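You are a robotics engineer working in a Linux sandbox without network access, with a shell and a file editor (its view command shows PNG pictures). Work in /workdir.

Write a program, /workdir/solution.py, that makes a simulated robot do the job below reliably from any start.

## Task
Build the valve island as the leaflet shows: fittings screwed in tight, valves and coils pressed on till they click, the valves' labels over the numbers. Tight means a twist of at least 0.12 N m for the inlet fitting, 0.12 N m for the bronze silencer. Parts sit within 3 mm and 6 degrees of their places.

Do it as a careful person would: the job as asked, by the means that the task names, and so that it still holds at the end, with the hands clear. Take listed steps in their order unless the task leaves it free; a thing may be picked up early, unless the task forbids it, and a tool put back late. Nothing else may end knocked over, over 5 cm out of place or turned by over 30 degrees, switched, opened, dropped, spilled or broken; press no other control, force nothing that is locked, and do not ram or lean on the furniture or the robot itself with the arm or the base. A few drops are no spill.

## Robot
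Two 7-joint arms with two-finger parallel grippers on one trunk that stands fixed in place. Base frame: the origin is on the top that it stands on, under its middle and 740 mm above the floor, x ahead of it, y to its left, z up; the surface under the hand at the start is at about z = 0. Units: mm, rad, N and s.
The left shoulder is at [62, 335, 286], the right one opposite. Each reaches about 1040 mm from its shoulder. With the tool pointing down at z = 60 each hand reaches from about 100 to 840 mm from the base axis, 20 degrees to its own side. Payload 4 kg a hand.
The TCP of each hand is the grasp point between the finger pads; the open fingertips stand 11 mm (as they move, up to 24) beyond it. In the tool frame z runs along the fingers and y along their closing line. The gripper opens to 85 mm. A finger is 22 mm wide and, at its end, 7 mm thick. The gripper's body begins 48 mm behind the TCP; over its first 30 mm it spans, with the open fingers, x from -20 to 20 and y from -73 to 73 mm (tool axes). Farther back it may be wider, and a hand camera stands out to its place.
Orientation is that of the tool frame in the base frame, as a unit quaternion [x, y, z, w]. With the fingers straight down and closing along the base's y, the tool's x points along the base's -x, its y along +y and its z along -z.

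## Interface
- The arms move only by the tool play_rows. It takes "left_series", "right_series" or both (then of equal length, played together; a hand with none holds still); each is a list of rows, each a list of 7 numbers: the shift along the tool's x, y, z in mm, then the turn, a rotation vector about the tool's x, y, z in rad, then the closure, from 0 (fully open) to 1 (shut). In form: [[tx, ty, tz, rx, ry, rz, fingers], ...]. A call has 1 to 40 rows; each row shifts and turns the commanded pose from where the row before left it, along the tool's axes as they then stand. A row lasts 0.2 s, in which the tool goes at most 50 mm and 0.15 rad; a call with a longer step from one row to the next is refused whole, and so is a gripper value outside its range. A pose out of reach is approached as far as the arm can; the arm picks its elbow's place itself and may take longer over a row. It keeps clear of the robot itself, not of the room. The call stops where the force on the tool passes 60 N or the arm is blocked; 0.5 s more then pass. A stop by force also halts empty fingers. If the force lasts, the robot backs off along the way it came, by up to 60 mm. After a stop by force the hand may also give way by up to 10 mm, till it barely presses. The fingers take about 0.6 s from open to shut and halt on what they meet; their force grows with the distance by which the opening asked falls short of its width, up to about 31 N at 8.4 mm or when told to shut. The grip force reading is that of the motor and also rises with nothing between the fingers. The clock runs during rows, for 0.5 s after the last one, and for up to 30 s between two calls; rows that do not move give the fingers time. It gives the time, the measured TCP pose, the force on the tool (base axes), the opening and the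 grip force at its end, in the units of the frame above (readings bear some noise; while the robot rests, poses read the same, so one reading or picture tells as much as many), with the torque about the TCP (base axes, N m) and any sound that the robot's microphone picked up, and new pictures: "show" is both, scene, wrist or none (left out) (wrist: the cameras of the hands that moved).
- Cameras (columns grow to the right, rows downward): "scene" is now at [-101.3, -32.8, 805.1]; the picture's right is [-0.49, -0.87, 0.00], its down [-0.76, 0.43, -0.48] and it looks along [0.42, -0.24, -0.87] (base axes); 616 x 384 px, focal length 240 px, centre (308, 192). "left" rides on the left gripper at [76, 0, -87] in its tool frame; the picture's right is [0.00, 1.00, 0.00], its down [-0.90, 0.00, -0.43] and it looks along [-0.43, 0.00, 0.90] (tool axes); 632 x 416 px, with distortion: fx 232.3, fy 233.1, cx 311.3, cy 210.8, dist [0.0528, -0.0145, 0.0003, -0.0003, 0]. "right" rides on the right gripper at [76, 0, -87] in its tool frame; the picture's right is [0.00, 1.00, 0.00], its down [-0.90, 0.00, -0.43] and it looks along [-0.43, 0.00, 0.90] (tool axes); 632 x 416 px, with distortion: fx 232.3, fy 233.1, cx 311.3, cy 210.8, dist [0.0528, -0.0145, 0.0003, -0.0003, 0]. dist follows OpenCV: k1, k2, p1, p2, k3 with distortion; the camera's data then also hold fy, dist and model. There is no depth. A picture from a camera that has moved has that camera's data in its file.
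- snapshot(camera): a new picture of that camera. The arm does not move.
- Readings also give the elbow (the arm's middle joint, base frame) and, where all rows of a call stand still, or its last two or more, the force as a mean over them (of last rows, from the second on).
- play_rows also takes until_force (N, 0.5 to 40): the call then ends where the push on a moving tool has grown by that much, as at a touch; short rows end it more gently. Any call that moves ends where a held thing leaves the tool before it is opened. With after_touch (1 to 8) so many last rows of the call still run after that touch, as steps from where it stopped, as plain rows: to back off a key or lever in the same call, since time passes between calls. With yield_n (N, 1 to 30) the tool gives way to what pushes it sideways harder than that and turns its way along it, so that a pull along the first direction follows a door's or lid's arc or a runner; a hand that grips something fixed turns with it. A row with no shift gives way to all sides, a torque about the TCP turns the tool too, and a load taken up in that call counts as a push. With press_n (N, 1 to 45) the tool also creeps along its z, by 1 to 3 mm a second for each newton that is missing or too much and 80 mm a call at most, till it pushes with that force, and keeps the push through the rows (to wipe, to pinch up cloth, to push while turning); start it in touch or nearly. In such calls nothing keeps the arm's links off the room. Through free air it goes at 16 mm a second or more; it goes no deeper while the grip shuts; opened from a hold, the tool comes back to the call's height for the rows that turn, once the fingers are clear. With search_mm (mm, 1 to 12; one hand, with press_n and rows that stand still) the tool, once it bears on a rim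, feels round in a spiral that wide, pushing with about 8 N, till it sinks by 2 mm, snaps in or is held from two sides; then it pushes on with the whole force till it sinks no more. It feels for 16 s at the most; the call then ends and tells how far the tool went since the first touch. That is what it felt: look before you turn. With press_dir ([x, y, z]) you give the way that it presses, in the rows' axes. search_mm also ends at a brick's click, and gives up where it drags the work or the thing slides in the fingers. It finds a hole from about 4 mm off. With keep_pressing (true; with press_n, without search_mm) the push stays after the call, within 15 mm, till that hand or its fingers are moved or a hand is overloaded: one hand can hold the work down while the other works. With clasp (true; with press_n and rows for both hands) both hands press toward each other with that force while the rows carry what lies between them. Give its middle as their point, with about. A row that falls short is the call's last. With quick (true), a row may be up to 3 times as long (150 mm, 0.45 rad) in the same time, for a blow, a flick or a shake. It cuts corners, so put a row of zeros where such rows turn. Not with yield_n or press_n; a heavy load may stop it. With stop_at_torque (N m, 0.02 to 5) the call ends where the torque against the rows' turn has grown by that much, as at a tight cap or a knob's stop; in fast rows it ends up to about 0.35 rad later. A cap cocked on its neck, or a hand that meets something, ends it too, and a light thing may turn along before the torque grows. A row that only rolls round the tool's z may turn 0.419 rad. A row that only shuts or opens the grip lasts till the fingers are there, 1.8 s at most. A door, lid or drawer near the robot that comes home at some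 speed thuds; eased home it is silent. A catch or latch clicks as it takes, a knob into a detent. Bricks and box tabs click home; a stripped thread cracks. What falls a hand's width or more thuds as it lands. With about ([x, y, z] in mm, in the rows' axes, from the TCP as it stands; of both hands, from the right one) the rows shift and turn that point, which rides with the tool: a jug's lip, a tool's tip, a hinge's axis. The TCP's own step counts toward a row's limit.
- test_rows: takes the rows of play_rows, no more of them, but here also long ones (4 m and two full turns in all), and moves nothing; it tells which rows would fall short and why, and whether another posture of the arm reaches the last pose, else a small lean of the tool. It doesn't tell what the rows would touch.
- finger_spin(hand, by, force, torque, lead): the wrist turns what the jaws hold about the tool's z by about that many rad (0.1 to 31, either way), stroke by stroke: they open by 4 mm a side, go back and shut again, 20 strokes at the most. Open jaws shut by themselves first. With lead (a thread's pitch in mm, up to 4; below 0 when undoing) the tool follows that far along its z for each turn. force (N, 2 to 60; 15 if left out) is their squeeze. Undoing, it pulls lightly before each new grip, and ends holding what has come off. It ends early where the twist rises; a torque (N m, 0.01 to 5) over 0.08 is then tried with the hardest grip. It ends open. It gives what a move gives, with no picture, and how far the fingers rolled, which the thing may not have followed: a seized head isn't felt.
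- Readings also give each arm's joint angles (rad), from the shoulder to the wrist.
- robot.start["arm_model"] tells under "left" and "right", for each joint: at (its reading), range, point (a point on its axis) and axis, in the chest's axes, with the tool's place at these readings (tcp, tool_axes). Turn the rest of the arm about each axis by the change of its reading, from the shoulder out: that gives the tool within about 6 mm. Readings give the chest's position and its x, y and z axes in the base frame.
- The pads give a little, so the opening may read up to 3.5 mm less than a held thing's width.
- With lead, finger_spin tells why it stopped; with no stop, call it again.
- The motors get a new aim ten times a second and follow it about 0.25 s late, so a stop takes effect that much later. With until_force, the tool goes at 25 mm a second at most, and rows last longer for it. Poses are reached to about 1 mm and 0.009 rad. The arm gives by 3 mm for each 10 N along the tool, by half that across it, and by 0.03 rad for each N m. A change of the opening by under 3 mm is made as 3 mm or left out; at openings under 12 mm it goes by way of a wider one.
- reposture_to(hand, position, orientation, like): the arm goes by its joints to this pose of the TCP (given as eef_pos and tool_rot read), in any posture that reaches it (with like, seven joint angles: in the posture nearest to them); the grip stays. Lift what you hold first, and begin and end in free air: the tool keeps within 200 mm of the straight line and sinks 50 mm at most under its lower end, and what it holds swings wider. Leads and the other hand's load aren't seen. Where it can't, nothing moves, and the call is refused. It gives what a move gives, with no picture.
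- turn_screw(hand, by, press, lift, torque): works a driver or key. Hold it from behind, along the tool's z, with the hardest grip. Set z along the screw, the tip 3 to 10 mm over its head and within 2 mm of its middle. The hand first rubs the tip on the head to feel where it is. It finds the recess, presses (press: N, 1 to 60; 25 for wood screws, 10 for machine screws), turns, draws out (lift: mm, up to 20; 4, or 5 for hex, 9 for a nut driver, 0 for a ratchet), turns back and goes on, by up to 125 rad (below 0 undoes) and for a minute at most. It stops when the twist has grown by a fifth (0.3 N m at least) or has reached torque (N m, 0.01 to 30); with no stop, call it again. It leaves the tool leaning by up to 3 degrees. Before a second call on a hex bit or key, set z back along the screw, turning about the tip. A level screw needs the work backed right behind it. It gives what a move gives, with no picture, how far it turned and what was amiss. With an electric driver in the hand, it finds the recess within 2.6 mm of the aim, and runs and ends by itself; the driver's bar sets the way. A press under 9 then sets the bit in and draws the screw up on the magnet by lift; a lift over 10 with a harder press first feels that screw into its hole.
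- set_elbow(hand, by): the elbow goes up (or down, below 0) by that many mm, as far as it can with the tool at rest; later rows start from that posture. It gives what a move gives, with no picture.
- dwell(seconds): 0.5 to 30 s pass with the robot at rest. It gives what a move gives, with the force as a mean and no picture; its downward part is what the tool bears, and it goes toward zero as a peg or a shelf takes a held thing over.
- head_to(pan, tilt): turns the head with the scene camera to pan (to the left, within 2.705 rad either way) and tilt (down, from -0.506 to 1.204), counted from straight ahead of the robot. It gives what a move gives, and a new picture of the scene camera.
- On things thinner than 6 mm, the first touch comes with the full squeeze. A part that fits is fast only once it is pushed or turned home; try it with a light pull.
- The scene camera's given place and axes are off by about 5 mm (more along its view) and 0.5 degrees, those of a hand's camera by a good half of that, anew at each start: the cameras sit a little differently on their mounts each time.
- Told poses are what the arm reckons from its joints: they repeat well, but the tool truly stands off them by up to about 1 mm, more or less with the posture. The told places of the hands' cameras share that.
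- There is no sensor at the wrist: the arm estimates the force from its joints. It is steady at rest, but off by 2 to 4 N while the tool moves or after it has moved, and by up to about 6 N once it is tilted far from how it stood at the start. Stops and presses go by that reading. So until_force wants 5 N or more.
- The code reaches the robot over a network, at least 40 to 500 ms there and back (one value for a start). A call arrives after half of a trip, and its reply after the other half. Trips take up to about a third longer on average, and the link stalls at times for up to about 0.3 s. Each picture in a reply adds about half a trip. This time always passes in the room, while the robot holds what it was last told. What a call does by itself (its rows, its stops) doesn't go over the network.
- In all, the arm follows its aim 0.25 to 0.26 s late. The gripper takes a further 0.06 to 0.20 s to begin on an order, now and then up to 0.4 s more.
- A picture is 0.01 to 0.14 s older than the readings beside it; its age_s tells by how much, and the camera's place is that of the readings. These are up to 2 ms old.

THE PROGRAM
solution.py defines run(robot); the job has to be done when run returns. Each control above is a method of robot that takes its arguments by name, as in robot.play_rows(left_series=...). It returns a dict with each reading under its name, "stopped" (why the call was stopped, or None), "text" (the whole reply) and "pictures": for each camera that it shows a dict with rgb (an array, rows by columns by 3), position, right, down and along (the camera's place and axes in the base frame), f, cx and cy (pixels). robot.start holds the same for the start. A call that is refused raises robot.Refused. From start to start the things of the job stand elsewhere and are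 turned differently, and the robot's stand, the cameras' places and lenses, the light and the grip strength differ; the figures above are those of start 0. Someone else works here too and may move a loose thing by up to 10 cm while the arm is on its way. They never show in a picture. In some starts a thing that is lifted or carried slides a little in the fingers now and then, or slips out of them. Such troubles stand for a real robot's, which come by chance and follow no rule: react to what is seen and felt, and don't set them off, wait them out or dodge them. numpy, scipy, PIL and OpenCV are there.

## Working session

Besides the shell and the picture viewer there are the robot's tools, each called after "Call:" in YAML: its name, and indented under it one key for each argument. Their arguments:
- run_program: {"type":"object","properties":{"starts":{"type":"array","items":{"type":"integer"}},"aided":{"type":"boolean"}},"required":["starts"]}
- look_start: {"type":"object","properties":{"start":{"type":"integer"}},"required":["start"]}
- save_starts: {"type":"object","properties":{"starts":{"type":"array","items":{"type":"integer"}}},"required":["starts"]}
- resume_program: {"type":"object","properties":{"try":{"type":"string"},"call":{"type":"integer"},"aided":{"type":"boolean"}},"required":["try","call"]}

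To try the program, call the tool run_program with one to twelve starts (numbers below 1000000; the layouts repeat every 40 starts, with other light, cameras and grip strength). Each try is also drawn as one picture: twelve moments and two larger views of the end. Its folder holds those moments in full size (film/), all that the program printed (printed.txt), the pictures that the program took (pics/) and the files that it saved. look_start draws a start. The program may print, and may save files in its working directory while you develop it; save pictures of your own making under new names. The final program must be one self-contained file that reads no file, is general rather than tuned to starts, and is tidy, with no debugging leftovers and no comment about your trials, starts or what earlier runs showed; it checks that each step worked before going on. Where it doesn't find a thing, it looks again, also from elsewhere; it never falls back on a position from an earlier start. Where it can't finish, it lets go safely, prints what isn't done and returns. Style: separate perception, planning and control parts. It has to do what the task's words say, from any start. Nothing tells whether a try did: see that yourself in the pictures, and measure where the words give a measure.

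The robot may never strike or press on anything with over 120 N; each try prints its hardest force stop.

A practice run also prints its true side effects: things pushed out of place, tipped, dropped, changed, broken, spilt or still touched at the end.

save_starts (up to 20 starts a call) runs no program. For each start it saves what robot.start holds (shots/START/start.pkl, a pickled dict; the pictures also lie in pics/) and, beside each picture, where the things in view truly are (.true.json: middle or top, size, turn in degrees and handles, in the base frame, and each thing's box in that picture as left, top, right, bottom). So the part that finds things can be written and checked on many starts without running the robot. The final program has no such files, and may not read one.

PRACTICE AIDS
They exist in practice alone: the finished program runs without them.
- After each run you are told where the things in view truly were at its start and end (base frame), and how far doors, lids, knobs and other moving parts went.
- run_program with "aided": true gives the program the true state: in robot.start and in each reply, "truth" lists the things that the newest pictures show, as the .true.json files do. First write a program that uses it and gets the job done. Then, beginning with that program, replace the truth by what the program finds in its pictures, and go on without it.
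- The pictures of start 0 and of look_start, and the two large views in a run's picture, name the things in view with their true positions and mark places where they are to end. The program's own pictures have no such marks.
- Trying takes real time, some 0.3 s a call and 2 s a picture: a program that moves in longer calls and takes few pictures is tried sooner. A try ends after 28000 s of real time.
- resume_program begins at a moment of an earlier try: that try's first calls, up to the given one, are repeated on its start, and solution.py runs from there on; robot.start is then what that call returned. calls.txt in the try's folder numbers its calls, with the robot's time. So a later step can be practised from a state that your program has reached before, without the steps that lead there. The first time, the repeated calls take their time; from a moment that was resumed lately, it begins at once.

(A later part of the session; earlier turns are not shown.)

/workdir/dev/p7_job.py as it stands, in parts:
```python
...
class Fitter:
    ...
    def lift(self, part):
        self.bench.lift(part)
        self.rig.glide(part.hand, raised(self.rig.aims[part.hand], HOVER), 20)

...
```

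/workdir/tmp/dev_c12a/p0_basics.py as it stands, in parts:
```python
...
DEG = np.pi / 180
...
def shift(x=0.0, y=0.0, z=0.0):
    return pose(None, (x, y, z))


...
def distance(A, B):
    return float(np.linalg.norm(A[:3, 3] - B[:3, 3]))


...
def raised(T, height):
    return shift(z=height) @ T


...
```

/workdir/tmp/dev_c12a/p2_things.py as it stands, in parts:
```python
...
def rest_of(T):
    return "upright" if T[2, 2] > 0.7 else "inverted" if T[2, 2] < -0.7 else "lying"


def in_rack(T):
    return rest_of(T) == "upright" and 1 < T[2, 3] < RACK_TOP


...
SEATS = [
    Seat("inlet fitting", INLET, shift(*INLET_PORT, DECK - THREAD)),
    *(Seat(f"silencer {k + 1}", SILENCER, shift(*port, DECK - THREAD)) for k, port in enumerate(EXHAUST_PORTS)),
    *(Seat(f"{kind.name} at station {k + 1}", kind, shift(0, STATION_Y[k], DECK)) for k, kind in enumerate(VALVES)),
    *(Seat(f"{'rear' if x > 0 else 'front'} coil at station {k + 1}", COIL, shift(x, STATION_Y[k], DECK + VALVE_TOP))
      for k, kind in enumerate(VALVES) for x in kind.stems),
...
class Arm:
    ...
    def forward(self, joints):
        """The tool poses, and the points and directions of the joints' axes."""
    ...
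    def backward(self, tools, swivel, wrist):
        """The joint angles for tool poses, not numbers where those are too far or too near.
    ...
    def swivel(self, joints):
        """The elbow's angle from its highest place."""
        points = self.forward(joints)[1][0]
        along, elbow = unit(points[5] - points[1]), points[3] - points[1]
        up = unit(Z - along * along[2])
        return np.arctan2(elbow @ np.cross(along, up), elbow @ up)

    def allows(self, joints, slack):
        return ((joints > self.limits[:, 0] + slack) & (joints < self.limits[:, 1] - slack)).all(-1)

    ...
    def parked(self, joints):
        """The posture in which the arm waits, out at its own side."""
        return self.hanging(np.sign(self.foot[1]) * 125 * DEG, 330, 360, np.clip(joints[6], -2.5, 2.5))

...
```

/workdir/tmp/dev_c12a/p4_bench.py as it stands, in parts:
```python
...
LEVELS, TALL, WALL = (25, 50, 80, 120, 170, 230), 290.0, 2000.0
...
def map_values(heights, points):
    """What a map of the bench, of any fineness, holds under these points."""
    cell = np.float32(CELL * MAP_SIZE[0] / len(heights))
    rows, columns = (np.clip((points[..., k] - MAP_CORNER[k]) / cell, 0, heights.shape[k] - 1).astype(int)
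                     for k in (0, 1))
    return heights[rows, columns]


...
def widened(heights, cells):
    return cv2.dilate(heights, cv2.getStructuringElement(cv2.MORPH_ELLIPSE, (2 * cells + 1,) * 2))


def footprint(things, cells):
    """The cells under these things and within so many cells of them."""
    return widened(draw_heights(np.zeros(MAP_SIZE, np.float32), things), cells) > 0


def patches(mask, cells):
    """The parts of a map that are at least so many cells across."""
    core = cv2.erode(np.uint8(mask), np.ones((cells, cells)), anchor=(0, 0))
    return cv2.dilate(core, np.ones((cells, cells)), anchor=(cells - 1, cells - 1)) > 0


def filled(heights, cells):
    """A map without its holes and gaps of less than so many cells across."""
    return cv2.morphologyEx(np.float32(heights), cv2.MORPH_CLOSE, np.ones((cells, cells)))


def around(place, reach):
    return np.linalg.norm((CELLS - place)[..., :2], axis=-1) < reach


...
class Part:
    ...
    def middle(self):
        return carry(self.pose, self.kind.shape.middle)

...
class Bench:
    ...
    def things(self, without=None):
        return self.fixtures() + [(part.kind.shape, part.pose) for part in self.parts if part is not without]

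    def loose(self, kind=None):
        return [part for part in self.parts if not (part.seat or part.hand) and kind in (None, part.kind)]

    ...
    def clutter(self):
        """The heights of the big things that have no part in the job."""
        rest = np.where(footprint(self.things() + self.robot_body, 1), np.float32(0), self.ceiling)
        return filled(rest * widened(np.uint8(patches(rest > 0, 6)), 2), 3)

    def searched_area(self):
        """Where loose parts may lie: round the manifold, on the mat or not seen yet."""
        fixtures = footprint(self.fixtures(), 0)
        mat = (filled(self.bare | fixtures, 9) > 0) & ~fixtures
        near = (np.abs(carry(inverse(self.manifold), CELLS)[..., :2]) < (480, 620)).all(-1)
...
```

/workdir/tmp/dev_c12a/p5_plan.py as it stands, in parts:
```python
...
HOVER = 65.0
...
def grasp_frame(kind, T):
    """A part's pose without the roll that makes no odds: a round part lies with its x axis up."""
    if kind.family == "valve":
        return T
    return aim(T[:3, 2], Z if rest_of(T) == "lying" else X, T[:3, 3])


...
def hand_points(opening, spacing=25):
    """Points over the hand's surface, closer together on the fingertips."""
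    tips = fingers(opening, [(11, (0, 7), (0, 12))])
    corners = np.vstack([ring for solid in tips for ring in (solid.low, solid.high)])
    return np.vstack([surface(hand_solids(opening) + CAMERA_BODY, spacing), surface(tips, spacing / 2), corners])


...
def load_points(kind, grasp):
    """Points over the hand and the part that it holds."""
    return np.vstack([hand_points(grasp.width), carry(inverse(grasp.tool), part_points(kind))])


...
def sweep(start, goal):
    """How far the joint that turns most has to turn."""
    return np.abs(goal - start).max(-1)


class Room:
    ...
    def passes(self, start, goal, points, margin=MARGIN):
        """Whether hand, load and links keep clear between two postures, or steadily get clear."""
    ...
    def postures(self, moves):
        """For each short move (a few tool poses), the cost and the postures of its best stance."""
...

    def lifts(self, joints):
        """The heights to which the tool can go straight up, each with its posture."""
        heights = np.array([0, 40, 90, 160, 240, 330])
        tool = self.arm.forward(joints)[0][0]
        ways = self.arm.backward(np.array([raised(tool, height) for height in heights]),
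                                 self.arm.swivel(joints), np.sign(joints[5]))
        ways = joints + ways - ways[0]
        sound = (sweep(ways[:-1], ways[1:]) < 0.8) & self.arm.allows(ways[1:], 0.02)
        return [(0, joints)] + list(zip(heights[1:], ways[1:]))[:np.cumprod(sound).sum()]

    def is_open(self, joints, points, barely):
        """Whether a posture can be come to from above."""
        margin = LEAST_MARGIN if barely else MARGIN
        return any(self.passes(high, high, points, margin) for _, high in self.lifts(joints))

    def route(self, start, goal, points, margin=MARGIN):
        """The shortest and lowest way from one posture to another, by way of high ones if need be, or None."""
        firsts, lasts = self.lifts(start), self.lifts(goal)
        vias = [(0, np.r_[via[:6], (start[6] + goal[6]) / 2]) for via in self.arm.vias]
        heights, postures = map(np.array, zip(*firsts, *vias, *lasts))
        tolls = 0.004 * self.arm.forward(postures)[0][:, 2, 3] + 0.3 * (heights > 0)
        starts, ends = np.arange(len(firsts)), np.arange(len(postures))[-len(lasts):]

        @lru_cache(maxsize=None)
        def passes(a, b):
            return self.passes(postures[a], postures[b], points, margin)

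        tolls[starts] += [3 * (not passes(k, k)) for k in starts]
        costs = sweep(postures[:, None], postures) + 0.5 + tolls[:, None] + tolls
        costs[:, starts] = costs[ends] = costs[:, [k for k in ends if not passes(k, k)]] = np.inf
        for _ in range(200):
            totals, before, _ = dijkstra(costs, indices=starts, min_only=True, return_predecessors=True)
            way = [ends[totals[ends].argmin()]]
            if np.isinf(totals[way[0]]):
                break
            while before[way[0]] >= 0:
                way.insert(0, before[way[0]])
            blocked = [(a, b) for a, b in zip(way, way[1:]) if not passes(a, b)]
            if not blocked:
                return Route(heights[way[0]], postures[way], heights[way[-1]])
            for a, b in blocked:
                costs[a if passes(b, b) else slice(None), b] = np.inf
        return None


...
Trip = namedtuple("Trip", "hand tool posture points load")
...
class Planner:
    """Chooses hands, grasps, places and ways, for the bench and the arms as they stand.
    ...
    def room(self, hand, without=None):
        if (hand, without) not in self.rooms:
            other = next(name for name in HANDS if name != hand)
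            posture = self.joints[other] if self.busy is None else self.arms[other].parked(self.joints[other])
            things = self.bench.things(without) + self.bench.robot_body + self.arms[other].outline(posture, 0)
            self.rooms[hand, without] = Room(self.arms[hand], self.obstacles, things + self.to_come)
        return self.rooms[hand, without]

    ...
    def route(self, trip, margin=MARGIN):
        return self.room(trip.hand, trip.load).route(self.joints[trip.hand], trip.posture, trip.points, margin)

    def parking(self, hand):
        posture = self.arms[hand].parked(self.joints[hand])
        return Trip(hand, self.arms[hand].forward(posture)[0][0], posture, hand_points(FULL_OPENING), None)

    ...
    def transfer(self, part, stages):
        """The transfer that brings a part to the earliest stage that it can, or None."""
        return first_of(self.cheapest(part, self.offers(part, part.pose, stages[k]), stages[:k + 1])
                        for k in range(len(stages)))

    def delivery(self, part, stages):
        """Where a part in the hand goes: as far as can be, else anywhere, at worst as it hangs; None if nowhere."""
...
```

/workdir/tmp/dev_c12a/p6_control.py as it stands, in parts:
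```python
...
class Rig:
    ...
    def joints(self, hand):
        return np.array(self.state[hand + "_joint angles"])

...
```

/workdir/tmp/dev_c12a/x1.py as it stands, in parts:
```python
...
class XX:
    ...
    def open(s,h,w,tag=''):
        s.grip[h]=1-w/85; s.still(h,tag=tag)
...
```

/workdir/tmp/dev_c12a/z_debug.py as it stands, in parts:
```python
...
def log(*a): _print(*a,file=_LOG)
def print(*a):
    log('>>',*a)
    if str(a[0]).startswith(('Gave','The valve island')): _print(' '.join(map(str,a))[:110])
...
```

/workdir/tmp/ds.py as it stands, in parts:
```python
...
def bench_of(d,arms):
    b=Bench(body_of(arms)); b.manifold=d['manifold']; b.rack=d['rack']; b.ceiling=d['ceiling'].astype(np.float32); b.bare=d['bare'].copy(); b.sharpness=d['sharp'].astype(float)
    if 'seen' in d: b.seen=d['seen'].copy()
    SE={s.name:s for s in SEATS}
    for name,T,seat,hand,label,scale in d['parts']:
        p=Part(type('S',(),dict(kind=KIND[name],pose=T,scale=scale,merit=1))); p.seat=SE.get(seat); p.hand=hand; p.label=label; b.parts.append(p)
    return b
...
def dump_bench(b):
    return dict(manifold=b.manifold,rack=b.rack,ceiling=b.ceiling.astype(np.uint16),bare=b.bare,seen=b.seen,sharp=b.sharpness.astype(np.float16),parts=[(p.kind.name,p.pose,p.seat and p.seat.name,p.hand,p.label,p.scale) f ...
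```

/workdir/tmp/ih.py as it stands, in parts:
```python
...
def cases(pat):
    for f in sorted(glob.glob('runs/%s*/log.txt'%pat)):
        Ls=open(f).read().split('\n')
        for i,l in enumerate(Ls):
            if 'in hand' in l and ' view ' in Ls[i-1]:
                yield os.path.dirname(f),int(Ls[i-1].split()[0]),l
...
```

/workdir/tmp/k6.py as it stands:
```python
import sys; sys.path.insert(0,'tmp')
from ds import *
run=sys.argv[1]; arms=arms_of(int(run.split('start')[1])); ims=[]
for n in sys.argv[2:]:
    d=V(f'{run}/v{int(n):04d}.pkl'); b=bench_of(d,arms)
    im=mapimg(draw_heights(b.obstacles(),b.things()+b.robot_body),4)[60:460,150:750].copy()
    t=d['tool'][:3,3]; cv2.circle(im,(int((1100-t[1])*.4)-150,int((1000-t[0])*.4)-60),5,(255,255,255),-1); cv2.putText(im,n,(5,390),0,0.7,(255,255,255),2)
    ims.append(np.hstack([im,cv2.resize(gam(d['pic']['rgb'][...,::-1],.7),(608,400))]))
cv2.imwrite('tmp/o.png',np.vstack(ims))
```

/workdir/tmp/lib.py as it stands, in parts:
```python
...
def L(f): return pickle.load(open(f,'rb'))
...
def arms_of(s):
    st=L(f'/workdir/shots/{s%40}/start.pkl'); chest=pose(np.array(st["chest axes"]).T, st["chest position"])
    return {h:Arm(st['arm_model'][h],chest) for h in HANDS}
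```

```bash
cd /workdir; cat > tmp/o2.py <<'E'
import re,glob,sys,numpy as np
R=[]
for f in sorted(sum([glob.glob(f'runs/{p}*/log.txt') for p in sys.argv[1:]],[])):
    cur=None
    for l in open(f):
        if l.startswith('TAKE'): cur=dict(f=f.split('/')[1],name=' '.join(l.split()[1:3]).split(' [')[0],to=l.split('->')[1].split()[0],P=[],T=[],shut=False,l=l)
        m=re.match(r'\s+\d+ (\d+) (play|repo) ([lr]) \[([^\]]*)\] w ([\d.]+)',l)
        if cur and m:
            if 'until_force' in l and not cur['shut']: cur['armed']=True
            elif cur.get('armed'): cur['shut']=True; cur['P'].append(list(map(float,m[4].split()))); cur['T'].append(int(m[1]))
        if cur and (l.startswith('PUT') or l.startswith('>>')):
            if len(cur['P'])>1: P=np.array(cur['P']); R.append((cur['f'],cur['name'],cur['to'],P[:,2].max(),np.linalg.norm(np.diff(P,axis=0),axis=1).sum(),cur['T'][-1]-cur['T'][0],'left the' in l,P[-1],np.linalg.norm(P[-1]-P[0]),np.abs(P[:,1]).max(),P[:,0].min()))
            cur=None
z=np.array([r[3] for r in R]); d=np.array([r[4] for r in R]); t=np.array([r[5] for r in R]); print(len(R),'carries; drops',sum(r[6] for r in R))
for n,v in(('z',z),('len',d),('time',t),('maxy',[r[9] for r in R]),('minx',[r[10] for r in R])): print(n,np.percentile(v,[0,5,25,50,75,90,95,99,100]).round())
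print('drop heights',sorted(int(r[7][2]) for r in R if r[6]))
for r in R:
    if r[3]>280 or r[9]>540: print(r[0],r[1],r[2],'z%.0f len%.0f t%d direct%.0f maxy%.0f'%(r[3],r[4],r[5],r[8],r[9]),'DROP' if r[6] else '')
E
python3 tmp/o2.py 037 041 033; cat tmp/c11.py
```

```text
1131 carries; drops 71
z [ 84.  93. 135. 153. 252. 343. 381. 445. 805.]
len [  28.  154.  278.  393.  598.  855.  992. 1418. 2084.]
time [  1.   3.   5.   6.  11.  14.  16.  22. 140.]
maxy [ 18.  81. 189. 262. 366. 508. 692. 781. 861.]
minx [-339.  111.  201.  246.  291.  352.  386.  439.  568.]
drop heights [84, 85, 88, 89, 91, 91, 92, 92, 92, 92, 92, 93, 93, 93, 93, 94, 94, 94, 96, 96, 97, 97, 97, 97, 97, 97, 97, 99, 99, 100, 100, 100, 102, 103, 103, 103, 104, 104, 104, 106, 109, 111, 116, 118, 120, 121, 121, 123, 125, 127, 129, 135, 137, 137, 138, 139, 140, 142, 176, 206, 210, 226, 227, 269, 306, 311, 316, 327, 332, 358, 361]
033_start125 inlet fitting seat z345 len819 t7 direct469 maxy218 
033_start125 silencer upright z339 len615 t12 direct198 maxy256 
033_start125 white valve upright z805 len1926 t26 direct394 maxy311 
033_start125 blue valve upright z357 len816 t15 direct283 maxy509 
033_start125 orange valve upright z442 len1393 t16 direct676 maxy381 
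033_start125 orange valve upright z334 len640 t8 direct266 maxy261 
033_start125 coil seat z337 len829 t9 direct383 maxy206 
033_start127 inlet fitting upright z177 len228 t6 direct205 maxy789 DROP
033_start127 inlet fitting upright z257 len870 t16 direct600 maxy774 
033_start127 silencer lying z92 len334 t6 direct276 maxy695 
033_start127 silencer upright z98 len284 t14 direct226 maxy733 
033_start127 silencer seat z122 len267 t4 direct219 maxy720 
033_start127 silencer upright z99 len85 t4 direct67 maxy624 DROP
033_start127 silencer upright z332 len639 t11 direct253 maxy782 
033_start127 silencer seat z118 len266 t4 direct215 maxy776 DROP
033_start127 silencer lying z131 len242 t7 direct147 maxy695 
033_start127 silencer upright z252 len519 t12 direct263 maxy781 
033_start127 silencer seat z122 len344 t5 direct290 maxy776 
033_start127 red valve lying z184 len499 t8 direct337 maxy715 
033_start127 red valve upright z275 len414 t12 direct102 maxy737 
033_start127 red valve seat z173 len492 t7 direct391 maxy710 
033_start127 white valve upright z334 len1077 t14 direct619 maxy743 
033_start127 white valve seat z143 len516 t10 direct422 maxy771 
033_start127 blue valve lying z133 len586 t6 direct484 maxy701 
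033_start127 blue valve upright z156 len170 t13 direct89 maxy740 
033_start127 blue valve seat z173 len417 t6 direct319 maxy710 
033_start127 yellow valve lying z332 len1442 t15 direct745 maxy703 
033_start127 yellow valve upright z333 len528 t12 direct105 maxy749 
033_start127 yellow valve seat z104 len66 t2 direct66 maxy770 DROP
033_start127 yellow valve upright z253 len522 t12 direct179 maxy752 
033_start127 yellow valve seat z173 len410 t10 direct281 maxy710 
033_start127 green valve upright z253 len864 t17 direct554 maxy736 
033_start127 green valve seat z173 len346 t5 direct249 maxy710 
033_start127 orange valve lying z184 len954 t10 direct635 maxy722 
033_start127 orange valve upright z352 len708 t17 direct105 maxy757 
033_start127 orange valve seat z133 len314 t4 direct265 maxy772 
033_start127 coil seat z154 len345 t4 direct300 maxy584 
033_start127 coil seat z97 len65 t2 direct65 maxy621 DROP
033_start127 coil seat z193 len419 t6 direct323 maxy623 
033_start127 coil seat z154 len363 t4 direct317 maxy706 
033_start127 coil seat z153 len376 t5 direct329 maxy676 
033_start127 coil seat z153 len441 t5 direct392 maxy825 
033_start127 coil seat z152 len409 t5 direct360 maxy661 
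033_start127 coil seat z153 len406 t5 direct358 maxy861 
033_start127 coil seat z153 len458 t8 direct408 maxy832 
033_start161 silencer upright z333 len693 t12 direct187 maxy214 
033_start161 yellow valve upright z445 len601 t10 direct376 maxy293 DROP
033_start161 green valve upright z355 len612 t13 direct181 maxy418 
033_start161 green valve seat z433 len853 t8 direct359 maxy284 
033_start161 orange valve lying z332 len1021 t11 direct481 maxy406 
033_start164 inlet fitting lying z380 len1392 t26 direct348 maxy166 
033_start164 inlet fitting upright z488 len1843 t24 direct197 maxy220 
033_start164 inlet fitting seat z344 len818 t7 direct469 maxy314 
033_start164 silencer upright z339 len867 t15 direct124 maxy208 DROP
033_start164 silencer upright z356 len608 t12 direct170 maxy256 
033_start165 red valve upright z316 len289 t5 direct289 maxy342 DROP
033_start165 blue valve upright z355 len624 t14 direct198 maxy508 
033_start165 coil seat z392 len912 t9 direct382 maxy206 
033_start166 red valve upright z446 len1394 t17 direct697 maxy405 
033_start166 green valve upright z380 len943 t15 direct525 maxy278 
033_start167 inlet fitting upright z187 len926 t13 direct729 maxy789 
033_start167 silencer lying z92 len312 t5 direct256 maxy685 
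033_start167 silencer upright z345 len786 t13 direct230 maxy687 
033_start167 silencer seat z122 len233 t4 direct186 maxy664 
033_start167 silencer upright z154 len385 t11 direct276 maxy786 
033_start167 silencer seat z122 len341 t5 direct288 maxy775 
033_start167 red valve lying z183 len499 t7 direct338 maxy715 
033_start167 red valve upright z276 len415 t12 direct101 maxy736 
033_start167 red valve seat z173 len491 t6 direct392 maxy711 
033_start167 white valve upright z273 len1053 t13 direct611 maxy739 
033_start167 white valve seat z264 len644 t11 direct410 maxy760 
033_start167 blue valve upright z380 len873 t15 direct562 maxy679 
033_start167 blue valve seat z222 len473 t7 direct309 maxy700 
033_start167 yellow valve upright z424 len1159 t15 direct605 maxy777 
033_start167 yellow valve seat z134 len370 t4 direct319 maxy749 
033_start167 green valve lying z182 len683 t8 direct490 maxy702 
033_start167 green valve upright z156 len172 t12 direct91 maxy740 
033_start167 green valve seat z174 len346 t5 direct248 maxy710 
033_start167 orange valve lying z332 len1200 t12 direct622 maxy710 
033_start167 orange valve lying z92 len66 t2 direct65 maxy710 
033_start167 orange valve lying z92 len147 t3 direct104 maxy779 
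033_start167 orange valve upright z254 len370 t8 direct88 maxy746 
033_start167 orange valve seat z174 len296 t5 direct201 maxy690 
033_start167 coil seat z153 len345 t4 direct300 maxy584 
033_start167 coil seat z193 len406 t5 direct309 maxy616 
033_start167 coil seat z154 len363 t4 direct317 maxy707 
033_start167 coil seat z153 len375 t5 direct329 maxy676 
033_start167 coil seat z153 len441 t5 direct391 maxy823 
033_start167 coil seat z153 len408 t5 direct359 maxy660 
033_start167 coil seat z153 len406 t4 direct357 maxy860 
033_start167 coil seat z153 len457 t6 direct408 maxy832 
033_start174 inlet fitting upright z428 len1374 t16 direct542 maxy309 
033_start174 inlet fitting seat z281 len846 t12 direct468 maxy318 
033_start174 silencer upright z423 len948 t14 direct256 maxy278 
033_start174 blue valve upright z334 len710 t11 direct242 maxy364 
033_start174 yellow valve upright z355 len573 t11 direct101 maxy55 
033_start174 orange valve seat z294 len782 t9 direct407 maxy246 
033_start174 coil seat z336 len864 t11 direct416 maxy402 
033_start174 coil upright z420 len735 t13 direct109 maxy189 
033_start176 inlet fitting upright z343 len585 t13 direct146 maxy379 
033_start176 silencer upright z194 len642 t16 direct131 maxy601 
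033_start176 red valve upright z334 len868 t13 direct525 maxy496 
033_start176 white valve upright z423 len845 t9 direct343 maxy187 
033_start176 yellow valve upright z443 len965 t17 direct372 maxy224 
033_start176 green valve upright z355 len580 t13 direct117 maxy181 
033_start176 orange valve upright z354 len606 t12 direct174 maxy153 
033_start196 inlet fitting upright z180 len421 t19 direct194 maxy650 
033_start196 silencer lying z131 len198 t9 direct106 maxy550 
033_start196 silencer upright z258 len426 t14 direct134 maxy581 
033_start196 silencer seat z122 len308 t5 direct257 maxy576 
033_start196 silencer upright z255 len826 t19 direct436 maxy701 
033_start196 red valve upright z334 len645 t8 direct270 maxy109 
033_start196 white valve upright z334 len1115 t19 direct92 maxy197 
033_start196 blue valve upright z357 len602 t12 direct161 maxy76 
033_start196 green valve upright z380 len1008 t12 direct701 maxy508 
033_start196 orange valve upright z204 len901 t19 direct686 maxy642 
033_start196 orange valve seat z134 len409 t5 direct355 maxy661 
033_start196 coil seat z313 len686 t8 direct318 maxy512 
033_start196 coil seat z153 len388 t4 direct340 maxy603 
033_start199 red valve upright z358 len990 t17 direct403 maxy264 
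033_start199 white valve upright z383 len1556 t17 direct735 maxy438 
033_start199 green valve lying z332 len1114 t12 direct757 maxy450 
033_start199 green valve seat z294 len772 t10 direct397 maxy256 
033_start79 red valve upright z443 len1428 t15 direct651 maxy302 
033_start79 yellow valve upright z334 len928 t14 direct523 maxy357 
033_start79 green valve lying z332 len1113 t13 direct758 maxy451 
033_start79 coil seat z337 len630 t7 direct293 maxy188 
037_start100 inlet fitting lying z380 len1232 t13 direct762 maxy474 
037_start100 inlet fitting upright z421 len1021 t12 direct546 maxy430 
037_start100 inlet fitting seat z434 len953 t8 direct469 maxy314 
037_start100 silencer upright z333 len565 t9 direct131 maxy48 
037_start100 red valve upright z423 len848 t10 direct345 maxy168 
037_start100 white valve upright z332 len1093 t16 direct565 maxy472 
037_start100 blue valve lying z334 len826 t11 direct459 maxy331 DROP
037_start100 blue valve upright z423 len726 t12 direct144 maxy82 
037_start100 yellow valve upright z443 len1311 t16 direct586 maxy414 
037_start100 yellow valve seat z344 len743 t8 direct374 maxy151 
037_start100 green valve upright z422 len964 t11 direct489 maxy147 
037_start100 orange valve upright z184 len1104 t15 direct618 maxy542 
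037_start102 inlet fitting upright z334 len596 t13 direct183 maxy279 
037_start102 inlet fitting seat z344 len773 t9 direct419 maxy262 
037_start102 silencer lying z339 len780 t9 direct391 maxy435 
037_start102 silencer upright z356 len686 t11 direct286 maxy249 
037_start102 red valve seat z372 len1093 t12 direct559 maxy476 
037_start102 white valve upright z381 len734 t14 direct292 maxy247 
037_start102 yellow valve upright z334 len1752 t26 direct357 maxy455 
037_start103 silencer upright z307 len312 t9 direct305 maxy254 DROP
037_start103 red valve upright z334 len666 t12 direct173 maxy292 
037_start103 white valve upright z332 len771 t17 direct313 maxy470 
037_start103 green valve upright z356 len574 t13 direct103 maxy282 
037_start103 orange valve upright z381 len1162 t19 direct497 maxy271 
037_start104 inlet fitting upright z334 len550 t8 direct105 maxy206 
037_start104 white valve upright z443 len751 t10 direct108 maxy342 
037_start106 silencer upright z380 len862 t16 direct398 maxy232 
037_start106 red valve upright z448 len1079 t12 direct591 maxy388 
037_start204 inlet fitting lying z380 len1374 t22 direct348 maxy166 
037_start204 inlet fitting upright z562 len2084 t23 direct203 maxy224 
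037_start204 inlet fitting seat z345 len818 t7 direct469 maxy313 
037_start204 silencer upright z487 len1800 t24 direct122 maxy199 
037_start204 red valve upright z360 len723 t8 direct297 maxy485 
037_start204 red valve seat z290 len649 t7 direct280 maxy474 
037_start204 yellow valve lying z334 len1087 t13 direct550 maxy409 
037_start204 yellow valve seat z344 len884 t8 direct482 maxy224 
037_start204 green valve seat z294 len830 t8 direct453 maxy223 
037_start204 orange valve lying z422 len1281 t12 direct646 maxy445 
037_start204 coil seat z426 len907 t12 direct392 maxy108 
037_start82 silencer upright z339 len609 t14 direct177 maxy279 
037_start82 silencer upright z338 len575 t12 direct131 maxy246 
037_start82 yellow valve upright z334 len753 t20 direct283 maxy197 
037_start82 green valve upright z334 len719 t12 direct359 maxy216 
037_start82 orange valve upright z334 len826 t11 direct394 maxy199 
037_start82 coil seat z337 len753 t9 direct365 maxy335 
037_start88 inlet fitting seat z345 len866 t8 direct520 maxy273 
037_start88 red valve upright z335 len753 t12 direct397 maxy281 
037_start88 coil seat z426 len858 t9 direct392 maxy268 
037_start89 silencer seat z340 len875 t8 direct534 maxy272 
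037_start89 red valve upright z353 len594 t13 direct123 maxy197 
037_start89 white valve upright z333 len614 t11 direct238 maxy154 
037_start89 blue valve upright z333 len604 t8 direct220 maxy189 
037_start89 green valve upright z442 len747 t11 direct95 maxy174 DROP
037_start89 orange valve upright z380 len853 t16 direct344 maxy166 
037_start89 orange valve seat z345 len768 t8 direct423 maxy223 
037_start89 coil seat z153 len424 t6 direct375 maxy573 
037_start97 silencer upright z418 len749 t11 direct184 maxy365 
037_start97 white valve seat z344 len786 t10 direct444 maxy207 
037_start97 yellow valve lying z335 len1080 t14 direct710 maxy474 
037_start97 yellow valve upright z333 len625 t10 direct251 maxy181 
037_start97 orange valve lying z424 len1234 t12 direct595 maxy367 
037_start98 silencer upright z339 len585 t13 direct149 maxy278 
037_start98 red valve upright z357 len855 t12 direct491 maxy247 
037_start98 white valve upright z332 len1070 t17 direct617 maxy421 
037_start98 blue valve upright z447 len1263 t14 direct594 maxy358 
037_start98 orange valve upright z443 len843 t10 direct290 maxy307 
037_start98 coil seat z338 len839 t9 direct392 maxy221 
037_start99 inlet fitting lying z421 len1260 t13 direct698 maxy376 
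037_start99 inlet fitting seat z434 len994 t7 direct519 maxy313 
037_start99 blue valve upright z443 len1574 t16 direct723 maxy450 
037_start99 blue valve seat z295 len868 t8 direct492 maxy200 
037_start99 green valve lying z333 len984 t10 direct572 maxy183 
037_start99 orange valve upright z357 len1325 t16 direct665 maxy530 
041_start105 inlet fitting upright z338 len936 t15 direct545 maxy345 
041_start105 inlet fitting seat z344 len773 t7 direct421 maxy362 
041_start105 white valve upright z423 len751 t10 direct200 maxy191 
041_start105 white valve upright z355 len1177 t21 direct204 maxy191 
041_start105 white valve upright z422 len708 t11 direct114 maxy190 DROP
041_start105 blue valve upright z422 len744 t11 direct189 maxy208 
041_start105 green valve upright z380 len413 t14 direct334 maxy166 DROP
041_start105 orange valve upright z424 len785 t11 direct224 maxy151 
041_start105 coil seat z153 len415 t6 direct365 maxy557 
041_start105 coil seat z138 len364 t5 direct315 maxy582 DROP
041_start108 blue valve upright z425 len987 t11 direct445 maxy221 
041_start108 green valve upright z380 len1527 t22 direct760 maxy509 
041_start108 coil upright z328 len694 t14 direct316 maxy140 
041_start109 inlet fitting seat z344 len772 t7 direct418 maxy213 
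041_start109 silencer upright z339 len630 t13 direct223 maxy326 
041_start109 silencer upright z338 len646 t14 direct247 maxy380 
041_start109 red valve lying z340 len1307 t18 direct696 maxy454 
041_start109 white valve lying z332 len1117 t12 direct576 maxy342 
041_start109 white valve upright z447 len819 t12 direct247 maxy252 
041_start109 blue valve upright z402 len1375 t17 direct661 maxy396 
041_start109 green valve lying z333 len829 t8 direct607 maxy176 DROP
041_start109 orange valve upright z380 len967 t15 direct645 maxy461 
041_start122 inlet fitting upright z429 len823 t13 direct273 maxy281 
041_start122 silencer upright z333 len760 t15 direct243 maxy363 
041_start122 silencer upright z343 len592 t13 direct153 maxy308 
041_start122 green valve seat z344 len701 t7 direct348 maxy235 
041_start122 orange valve seat z344 len733 t7 direct385 maxy236 
041_start141 inlet fitting upright z332 len607 t11 direct213 maxy362 
041_start141 silencer upright z426 len839 t14 direct94 maxy187 
041_start141 silencer upright z420 len912 t12 direct405 maxy300 
041_start141 white valve upright z380 len1198 t19 direct712 maxy466 
041_start141 blue valve upright z353 len669 t16 direct268 maxy126 
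041_start141 yellow valve upright z421 len1894 t46 direct779 maxy477 
041_start141 yellow valve seat z293 len810 t9 direct434 maxy427 
041_start146 inlet fitting upright z343 len873 t14 direct330 maxy182 
041_start146 inlet fitting seat z435 len952 t8 direct468 maxy262 
041_start146 silencer upright z380 len863 t16 direct399 maxy230 
041_start146 blue valve upright z353 len727 t13 direct323 maxy202 
041_start146 white valve upright z333 len852 t11 direct372 maxy199 
041_start146 yellow valve upright z332 len890 t13 direct551 maxy350 
041_start146 orange valve upright z447 len985 t13 direct459 maxy213 
041_start146 coil seat z336 len673 t8 direct317 maxy120 
041_start147 white valve lying z332 len1203 t14 direct660 maxy392 
041_start147 white valve upright z358 len399 t8 direct388 maxy535 DROP
041_start200 inlet fitting upright z254 len450 t11 direct180 maxy633 
041_start200 inlet fitting seat z344 len843 t10 direct470 maxy619 
041_start200 silencer lying z136 len358 t8 direct257 maxy636 
041_start200 silencer upright z101 len239 t13 direct189 maxy667 
041_start200 silencer seat z122 len266 t5 direct218 maxy618 
041_start200 silencer upright z140 len335 t14 direct229 maxy582 
041_start200 silencer seat z123 len278 t4 direct228 maxy564 
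041_start200 red valve upright z423 len1346 t18 direct656 maxy681 
041_start200 red valve seat z173 len540 t7 direct439 maxy661 
041_start200 white valve upright z334 len718 t12 direct361 maxy50 
041_start200 yellow valve upright z353 len655 t13 direct247 maxy191 
041_start200 yellow valve upright z423 len732 t11 direct159 maxy204 
041_start200 orange valve upright z446 len827 t12 direct263 maxy147 
041_start200 coil seat z153 len388 t6 direct341 maxy585 
041_start200 coil seat z152 len346 t6 direct301 maxy570 
041_start200 coil seat z314 len779 t8 direct407 maxy670 
041_start200 coil seat z97 len65 t2 direct65 maxy754 DROP
041_start200 coil seat z152 len532 t6 direct480 maxy782 
041_start200 coil upright z332 len574 t12 direct88 maxy350 
041_start201 silencer upright z423 len761 t11 direct184 maxy213 
041_start201 white valve upright z449 len756 t12 direct122 maxy273 
041_start201 yellow valve upright z422 len523 t7 direct291 maxy113 DROP
041_start201 yellow valve upright z358 len586 t11 direct126 maxy263 
041_start201 orange valve lying z332 len941 t11 direct400 maxy408 
041_start201 orange valve upright z355 len741 t14 direct359 maxy329 
041_start215 silencer upright z380 len1047 t19 direct354 maxy255 
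041_start215 white valve upright z334 len545 t11 direct125 maxy291 
041_start215 blue valve upright z448 len1604 t14 direct739 maxy486 
041_start215 yellow valve upright z334 len1201 t13 direct738 maxy387 
041_start215 green valve upright z281 len1040 t13 direct577 maxy290 
041_start90 red valve upright z334 len636 t11 direct88 maxy189 
041_start90 white valve upright z356 len663 t12 direct257 maxy192 
041_start90 blue valve upright z333 len620 t12 direct143 maxy231 
041_start90 yellow valve upright z334 len673 t16 direct218 maxy154 
041_start90 green valve upright z333 len572 t13 direct180 maxy326 
041_start90 orange valve upright z358 len682 t11 direct281 maxy296 
import sys; sys.path.insert(0,'/workdir/tmp')
from c2 import *
B={}
for f in sorted(glob.glob('runs/0*/bench.pkl')):
    r=f.split('/')[1]
    if int(r[:3])>=21: s=int(r.split('start')[1]); B[s%40]=(s,L(f))
if len(sys.argv)>1: B={k:v for k,v in B.items() if str(k) in sys.argv[1:]}
from multiprocessing import Pool
cv2.setNumThreads(1); Pool(2).map(one,[B[k] for k in sorted(B)],1)
```

```bash
cd /workdir; cat tmp/c2.py; ls runs/*/bench.pkl | wc -l
```

```text
import sys; sys.path.insert(0,'/workdir/tmp')
from ds import *
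def simulate(s,d,verbose=False):
    arms=arms_of(s); b=bench_of(d,arms); J={h:a.parked(np.zeros(7)) for h,a in arms.items()}; busy='right'; out=[]; t0=time.process_time(); way=0
    def go(trip):
        nonlocal busy,way
        P=Planner(arms,b,dict(J),busy)
        if busy!=trip.hand:
            t=P.parking(busy); r=P.route(t)
            if not r: out.append('NOPARK')
            J[busy]=t.posture; busy=trip.hand; P=Planner(arms,b,dict(J),busy)
        r=P.route(trip) or (out.append('tight'),P.route(trip,3))[1]
        if not r: out.append('NOROUTE')
        else: way+=sum(sweep(x,y) for x,y in zip(r.postures,r.postures[1:])); 
        if r and verbose: print('   route',r.rise,len(r.postures),r.drop,trip.posture)
        J[busy]=trip.posture
    for seat in SEATS:
        if not b.loose(seat.kind): continue
        o=seat.kind.name[0]+':'
        for k in range(6):
            P=Planner(arms,b,dict(J),busy); tool=arms[busy].forward(J[busy])[0][0]; tr=None
            parts=sorted(b.loose(seat.kind),key=lambda p:(rest_of(p.pose)!='upright',distance(p.pose,tool)))
            for part in parts:
                stages=P.stages(part,seat); tr=P.transfer(part,stages)
                if tr: break
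            if not tr:
                e=next(filter(None,map(P.clearing,parts)),None)
                if not e: o+='STUCK%s'%parts[0].middle.round().tolist(); break
                part,stages,tr=e; o+='[clear %s]'%part.kind.name
            g=tr.grasp; T=grasp_frame(part.kind,part.pose)@g.tool
            if verbose: print(part.kind.name,part.middle,tr.hand,'z',T[:3,2],'->',tr.place[:3,3],rest_of(tr.place),'cost %.1f'%tr.cost)
            go(Trip(tr.hand,T@shift(z=-HOVER),tr.pick_postures[1],hand_points(g.width+g.gap),None)); J[busy]=tr.pick_postures[2]
            part.hand,part.grasp=tr.hand,g; b.lift(part); b.bare|=footprint([(part.kind.shape,part.pose)],2)
            t2=Planner(arms,b,dict(J),busy).delivery(part,stages)
            if not t2: o+='NODELIVERY'; t2=tr
            go(Trip(t2.hand,raised(t2.place@g.tool,HOVER),t2.put_postures[2],load_points(part.kind,g),part)); J[busy]=t2.put_postures[1]
            part.hand,part.pose,part.seat=None,t2.place,t2.seat
            o+=tr.hand[0].upper()+('' if t2.seat else 'r' if in_rack(t2.place) else rest_of(t2.place)[0])+('%d'%round(np.arccos(-T[2,2])/DEG) if T[2,2]>-.999 else '')+('*' if g.gap<10 else '')+('w%d'%g.width if g.width not in (9,20,22,23) else '')
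            if t2.seat: break
        out.append(o)
    return '%d cpu %.0f way %.0f '%(s,time.process_time()-t0,way)+' '.join(out)
def one(a): r=simulate(*a); print(r,flush=True)
if __name__=='__main__':
    from multiprocessing import Pool
    cv2.setNumThreads(1); B=L('tmp/benches.pkl')
    if len(sys.argv)>1: print(simulate(int(sys.argv[1]),B[int(sys.argv[1])],True))
    else: Pool(2).map(one,list(B.items()),1)
109
```

```bash
cd /workdir; export OMP_NUM_THREADS=1; cat > tmp/c13.py <<'E'
import sys; sys.path.insert(0,'/workdir/tmp')
from ds import *
def simulate(s,d,verbose=False):
    arms=arms_of(s); b=bench_of(d,arms); J={h:a.parked(np.zeros(7)) for h,a in arms.items()}; busy='right'; out=[]; t0=time.process_time(); way=0; C=[]; cases=[]; worst=0
    def go(trip):
        nonlocal busy,way
        P=Planner(arms,b,dict(J),busy)
        if busy!=trip.hand:
            t=P.parking(busy); r=P.route(t)
            if not r: out.append('NOPARK')
            J[busy]=t.posture; busy=trip.hand; P=Planner(arms,b,dict(J),busy)
        r=P.route(trip) or (out.append('tight'),P.route(trip,3))[1]
        if not r: out.append('NOROUTE')
        else:
            w=sum(sweep(x,y) for x,y in zip(r.postures,r.postures[1:])); way+=w
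            if trip.load:
                Q=np.vstack([J[busy]]+[np.linspace(x,y,20) for x,y in zip(r.postures,r.postures[1:])]+[trip.posture]); X_=arms[busy].forward(Q)[0][:,:3,3]
                edge=map_values(cv2.distanceTransform(np.uint8(filled(b.bare|footprint(b.things()+b.robot_body,3),9)>0),cv2.DIST_L2,5)*10,X_)
                C.append((s,X_[:,2].max(),np.linalg.norm(np.diff(X_,axis=0),axis=1).sum(),w,(edge<40+0.2*X_[:,2]).mean()))
                if X_[:,2].max()>260: cases.append((s,dump_bench(b),dict(J),busy,trip.posture,trip.points,b.parts.index(trip.load)))
        if r and verbose: print('   route',r.rise,len(r.postures),r.drop,trip.posture)
        J[busy]=trip.posture
    for seat in SEATS:
        if not b.loose(seat.kind): continue
        o=seat.kind.name[0]+':'
        for k in range(6):
            t1=time.process_time()
            P=Planner(arms,b,dict(J),busy); tool=arms[busy].forward(J[busy])[0][0]; tr=None
            parts=sorted(b.loose(seat.kind),key=lambda p:(rest_of(p.pose)!='upright',distance(p.pose,tool)))
            for part in parts:
                stages=P.stages(part,seat); tr=P.transfer(part,stages)
                if tr: break
            if not tr:
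                e=next(filter(None,map(P.clearing,parts)),None)
                if not e: o+='STUCK%s'%parts[0].middle.round().tolist(); break
                part,stages,tr=e; o+='[clear %s]'%part.kind.name
            g=tr.grasp; T=grasp_frame(part.kind,part.pose)@g.tool
            if verbose: print(part.kind.name,part.middle,tr.hand,'z',T[:3,2],'->',tr.place[:3,3],rest_of(tr.place),'cost %.1f'%tr.cost)
            go(Trip(tr.hand,T@shift(z=-HOVER),tr.pick_postures[1],hand_points(g.width+g.gap),None)); J[busy]=tr.pick_postures[2]
            part.hand,part.grasp=tr.hand,g; b.lift(part); b.bare|=footprint([(part.kind.shape,part.pose)],2)
            t1=time.process_time(); t2=Planner(arms,b,dict(J),busy).delivery(part,stages); worst=max(worst,time.process_time()-t1)
            if not t2: o+='NODELIVERY'; t2=tr
            go(Trip(t2.hand,raised(t2.place@g.tool,HOVER),t2.put_postures[2],load_points(part.kind,g),part)); J[busy]=t2.put_postures[1]
            part.hand,part.pose,part.seat=None,t2.place,t2.seat
            o+=tr.hand[0].upper()+('' if t2.seat else 'r' if in_rack(t2.place) else rest_of(t2.place)[0])+('%d'%round(np.arccos(-T[2,2])/DEG) if T[2,2]>-.999 else '')+('*' if g.gap<10 else '')+('w%d'%g.width if g.width not in (9,20,22,23) else '')
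            if t2.seat: break
        out.append(o)
    return '%d cpu %.0f way %.0f '%(s,time.process_time()-t0,way)+' '.join(out),C,cases,time.process_time()-t0,worst
def one(a): return simulate(*a)
if __name__=='__main__':
    B={}
    for f in sorted(glob.glob('runs/0*/bench.pkl')):
        r=f.split('/')[1]
        if 21<=int(r[:3])<=41: s=int(r.split('start')[1]); B[s%40]=(s,L(f))
    if len(sys.argv)>2: B={k:v for k,v in B.items() if str(k) in sys.argv[2:]}
    from multiprocessing import Pool
    cv2.setNumThreads(1); R=Pool(2).map(one,[B[k] for k in sorted(B)],1)
    open('tmp/c13_%s.txt'%sys.argv[1],'w').write('\n'.join(r[0] for r in R)+'\n'); pickle.dump(R,open('tmp/c13_%s.pkl'%sys.argv[1],'wb'))
    C=np.array(sum([r[1] for r in R],[])); print(len(R),'layouts',len(C),'carries; z>260: %d, z>330: %d'%((C[:,1]>260).sum(),(C[:,1]>330).sum()),'mean z %.0f len %.0f sweep %.2f'%tuple(C[:,1:4].mean(0)),'off-mat metres %.1f'%((C[:,4]*C[:,2]).sum()/1000),'cpu %.0f'%np.mean([r[3] for r in R]),'worst delivery %.1f'%max(r[4] for r in R))
    T=' '.join(r[0] for r in R); print({k:T.count(k) for k in('STUCK','NOROUTE','NODELIVERY','NOPARK','tight','*','clear')})
E
time python3 tmp/c13.py base
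```

```text
Still running in the background as job /tmp/bash_jobs.1000/422b1fb15c62 (pid 13605).
```

```bash
cd /workdir; export OMP_NUM_THREADS=1; cat /tmp/bash_jobs.1000/422b1fb15c62/std*; cat > tmp/o3.py <<'E'
import sys; sys.path.insert(0,'/workdir/tmp')
from ds import *
R=L('tmp/c13_base.pkl'); cases=sum([r[2] for r in R],[]); print(len(cases)); rng=np.random.default_rng(0)
for k in rng.choice(len(cases),24,replace=False):
    s,d,J,h,goal,pts,i=cases[k]; arms=arms_of(s); b=bench_of(d,arms); P=Planner(arms,b,J,h); room=P.room(h,b.parts[i]); a=arms[h]
    r=room.route(J[h],goal,pts); T=a.forward(np.array([J[h],goal]))[0]
    f=lambda q:''.join('+' if room.passes(x,x,pts) else '-' for _,x in room.lifts(q))
    way=a.forward(np.linspace(J[h],goal,20))[0]
    print(s,h[0],b.parts[i].kind.name[:6],T[0,:3,3].round(),T[1,:3,3].round(),f(J[h]),f(goal),'route',r.rise,len(r.postures),r.drop,'dq',(goal-J[h]).round(1),'minz %.0f'%way[:,2,3].min())
E
python3 tmp/o3.py
```

```text
real	12m11.120s
user	23m8.386s
sys	0m29.638s
40 layouts 1220 carries; z>260: 265, z>330: 195 mean z 198 len 429 sweep 1.33 off-mat metres 41.8 cpu 35 worst delivery 6.7
{'STUCK': 3, 'NOROUTE': 0, 'NODELIVERY': 0, 'NOPARK': 0, 'tight': 5, '*': 81, 'clear': 0}
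265
77 r yellow [324.  63.  92.] [402. 272.  92.] ++++++ +++ route 330 2 0 dq [ 0.1  0.5  0.  -1.1  0.   0.6  0.1] minz 92
141 r orange [273. 158.  93.] [214. 200. 111.] ++++ ++++++ route 0 2 240 dq [-0.2 -0.2  0.5  1.  -2.1 -0.4  2. ] minz 55
78 r orange [ 508. -337.   94.] [ 517. -319.  104.] ++++++ -+++++ route 240 2 90 dq [ 1.5  0.5  0.8  0.   1.6 -0.  -1.4] minz -4
200 r inlet  [ 456. -473.   94.] [ 414. -679.  103.] ---+++ ++++++ route 240 2 0 dq [-1.5  0.5 -0.4 -0.5 -1.8  0.6  1.4] minz 15
201 r yellow [368.  81.  93.] [246. 273. 116.] ++++++ ++++++ route 330 2 0 dq [-0.4  0.2  0.  -0.3 -2.6  0.3  1.5] minz 19
122 l blue v [137. 133.  98.] [340. 209. 110.] ++++++ +++++ route 0 2 160 dq [-0.2  0.5  0.4 -0.5  0.2  0.5 -2.8] minz 91
114 l blue v [485. 324. 104.] [264. -12. 134.] ++++++ ++++++ route 160 2 160 dq [ 1.  -0.1 -0.   0.1 -0.   0.   1.1] minz 104
204 l orange [352. 474. 103.] [221.  74. 133.] ++++++ ++++++ route 160 2 160 dq [ 1.2 -0.1 -0.   0.1 -0.4 -0.  -0.9] minz 103
105 r white  [154. 182.  94.] [226. 172. 113.] ++++++ ++++++ route 0 2 160 dq [-0.9  0.2 -0.   0.2  0.8 -1.7 -1.7] minz 50
90 r yellow [377. 186.  94.] [365. 199. 113.] ++++++ ++++++ route 240 2 0 dq [ 0.7  0.2 -0.   0.1  1.9  0.3 -1. ] minz 21
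8009 l blue v [531. 188.  90.] [412. 184. 108.] ++++++ +++++ route 240 2 0 dq [ 0.5  0.5 -0.2 -0.6  1.8  0.9 -1.2] minz 27
8022 l silenc [  95. -232.   95.] [ 368. -246.  111.] +----- +++++ route 0 2 240 dq [-0.1  0.   0.   0.7  0.6 -2.1  1.1] minz 5
200 l yellow [408. -42.  94.] [567.  15. 115.] ++++ +++++ route 0 2 240 dq [ 0.3  0.1  0.  -0.1  1.2 -0.  -1.7] minz 60
90 l red va [428. 250.  93.] [364. 218. 111.] ++++ ++++++ route 40 2 160 dq [ 1.3 -0.1  0.5  0.7  0.7 -0.5 -2.5] minz 70
72 l blue v [ 268. -186.   94.] [ 278. -123.  121.] +++ ++++++ route 40 2 240 dq [-1.3 -0.  -0.8  1.2 -1.1 -1.1  2.2] minz 29
103 l green  [385. 300.  93.] [383. 293. 111.] ++++++ ++++++ route 0 2 240 dq [ 1.3  0.2  0.5  0.   0.9  0.  -2.1] minz 60
99 l inlet  [259. 437.  92.] [ 430. -159.  104.] +++++ ++++++ route 240 2 330 dq [ 1.9  0.1  0.  -0.5 -0.8 -0.3  2.5] minz 69
147 l orange [ 49. 135.  98.] [308. 275. 116.] +++++ ++++ route 0 2 160 dq [-1.1  0.2  0.6 -0.4 -0.4  0.5 -2.8] minz 98
78 l red va [292. 380. 100.] [ 181. -150.  118.] ++++ +++++ route 160 2 240 dq [ 2.7  0.1  1.  -1.1 -0.6  0.9 -2.7] minz 72
109 r inlet  [ 381. -164.  104.] [215. 213. 122.] ++++++ +++++ route 240 2 0 dq [ 0.8  0.3  0.  -0.8  0.   0.4 -0.3] minz 104
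111 r silenc [ 431. -372.  104.] [ 227. -176.  126.] ++++++ ++ route 240 2 0 dq [-0.1 -0.1 -1.1  0.4  0.5 -0.  -0.4] minz 103
99 l white  [312. 522.  93.] [ 231. -247.  116.] +++++ ++++++ route 240 2 240 dq [ 1.2  0.1 -0.  -0.  -1.9 -0.3  2.2] minz 63
77 r silenc [ 379. -388.   92.] [ 382. -249.   97.] ++++ ++++++ route 160 2 330 dq [ 1.2  0.   0.4  0.3  0.3 -0.3 -2.6] minz 77
111 r silenc [ 431. -372.  104.] [ 279. -175.  126.] ++++++ ++ route 240 2 40 dq [-0.  -0.1 -1.   0.3  0.5  0.  -0.8] minz 103
```

```bash
cd /workdir; export OMP_NUM_THREADS=1; python3 - <<'E'
import sys; sys.path.insert(0,'tmp'); from sub import sub
sub('p5','''    def lifts(self, joints):
        """The heights to which the tool can go straight up, each with its posture."""
        heights = np.array([0, 40, 90, 160, 240, 330])
        tool = self.arm.forward(joints)[0][0]
        ways = self.arm.backward(np.array([raised(tool, height) for height in heights]),
                                 self.arm.swivel(joints), np.sign(joints[5]))
        ways = joints + ways - ways[0]
        sound = (sweep(ways[:-1], ways[1:]) < 0.8) & self.arm.allows(ways[1:], 0.02)
        return [(0, joints)] + list(zip(heights[1:], ways[1:]))[:np.cumprod(sound).sum()]
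''','''    def lifts(self, joints):
        """The heights to which the tool can go straight up, each with its posture."""
        heights = np.array([0, 40, 90, 160, 240, 330])
        ways = self.arm.shifted(joints, np.outer(heights, Z))
        sound = (sweep(ways[:-1], ways[1:]) < 0.8) & self.arm.allows(ways[1:], 0.02)
        return [(0, joints)] + list(zip(heights[1:], ways[1:]))[:np.cumprod(sound).sum()]

    def short_cuts(self, start, goal):
        """Postures between two others that have the tool a little over the straight line, not on the joints' arc."""
        between = np.linspace(start, goal, 5)
        arc = self.arm.forward(between)[0][:, :3, 3]
        offsets = np.linspace(arc[0], arc[-1], 5) - arc
        return [way for joints, offset in zip(between[1:-1], offsets[1:-1])
                for way in self.arm.shifted(joints, offset + np.outer((25, 75), Z))
                if self.arm.allows(way, 0.02) and sweep(joints, way) < 1]
''')
sub('p5','''        vias = [(0, np.r_[via[:6], (start[6] + goal[6]) / 2]) for via in self.arm.vias]
        heights, postures = map(np.array, zip(*firsts, *vias, *lasts))
        tolls = 0.004 * self.arm.forward(postures)[0][:, 2, 3] + 0.3 * (heights > 0)
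''','''        vias = [np.r_[via[:6], (start[6] + goal[6]) / 2] for via in self.arm.vias] + self.short_cuts(start, goal)
        heights, postures = map(np.array, zip(*firsts, *((0, via) for via in vias), *lasts))
        tolls = 0.01 * np.maximum(self.arm.forward(postures)[0][:, 2, 3] - 130, 0) + 0.3 * (heights > 0)
''')
sub('p5','''"""The shortest and lowest way from one posture to another, by way of high ones if need be, or None."""''','''"""The shortest and lowest way from one posture to another, by way of further ones if need be, or None."""''')
sub('p2','''    def allows(self, joints, slack):''','''    def shifted(self, joints, offsets):
        """The postures like this one with the tool shifted by each offset."""
        tool = self.forward(joints)[0][0]
        ways = self.backward(np.array([tool] + [shift(*offset) @ tool for offset in offsets]),
                             self.swivel(joints), np.sign(joints[5]))
        return joints + ways[1:] - ways[0]

    def allows(self, joints, slack):''')
sub('p4','''        """The heights of the big things that have no part in the job."""
        rest = np.where(footprint(self.things() + self.robot_body, 1), np.float32(0), self.ceiling)
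        return filled(rest * widened(np.uint8(patches(rest > 0, 6)), 2), 3)
''','''        """The heights of the big things that have no part in the job.

        The cameras see under a board that leans back, so all of a thing behind a high part of it counts as tall.
        """
        rest = np.where(footprint(self.things() + self.robot_body, 1), np.float32(0), self.ceiling)
        heights = filled(rest * widened(np.uint8(patches(rest > 0, 6)), 2), 3)
        return np.where(behind(heights > 150, 12) & (heights > 0), np.float32(TALL), heights)
''')
sub('p4','''def around(place, reach):''','''def behind(mask, cells):
    """The wedges, so many cells deep, that open away from the robot behind the marked cells."""
    back, aside = np.mgrid[-cells:1, -cells:cells + 1]
    return cv2.dilate(np.uint8(mask), np.uint8(np.abs(aside) < -back), anchor=(cells, cells)) > 0


def around(place, reach):''')
E
cat > tmp/o4.py <<'E'
import sys; sys.path.insert(0,'/workdir/tmp')
from ds import *
R=L('tmp/c13_base.pkl'); cases=sum([r[2] for r in R],[]); out=[]; t0=time.process_time()
for s,d,J,h,goal,pts,i in cases:
    arms=arms_of(s); b=bench_of(d,arms); P=Planner(arms,b,J,h); room=P.room(h,b.parts[i]); a=arms[h]
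    r=room.route(J[h],goal,pts)
    if not r: out.append((999,0,0)); continue
    Q=np.vstack([np.linspace(x,y,20) for x,y in zip(r.postures,r.postures[1:])]); out.append((a.forward(Q)[0][:,2,3].max(),len(r.postures)-1+(r.rise>0)+(r.drop>0),sum(sweep(x,y) for x,y in zip(r.postures,r.postures[1:]))))
out=np.array(out); print(len(out),np.histogram(out[:,0],[0,160,200,260,330,400,900,1000])[0],out[:,1:].mean(0),time.process_time()-t0)
E
python3 tmp/o4.py; python3 tmp/k6.py runs/041_start147 737
```

```text
265 [ 81 104  32  19  23   5   1] [2.79 2.02] 47.851457135
```

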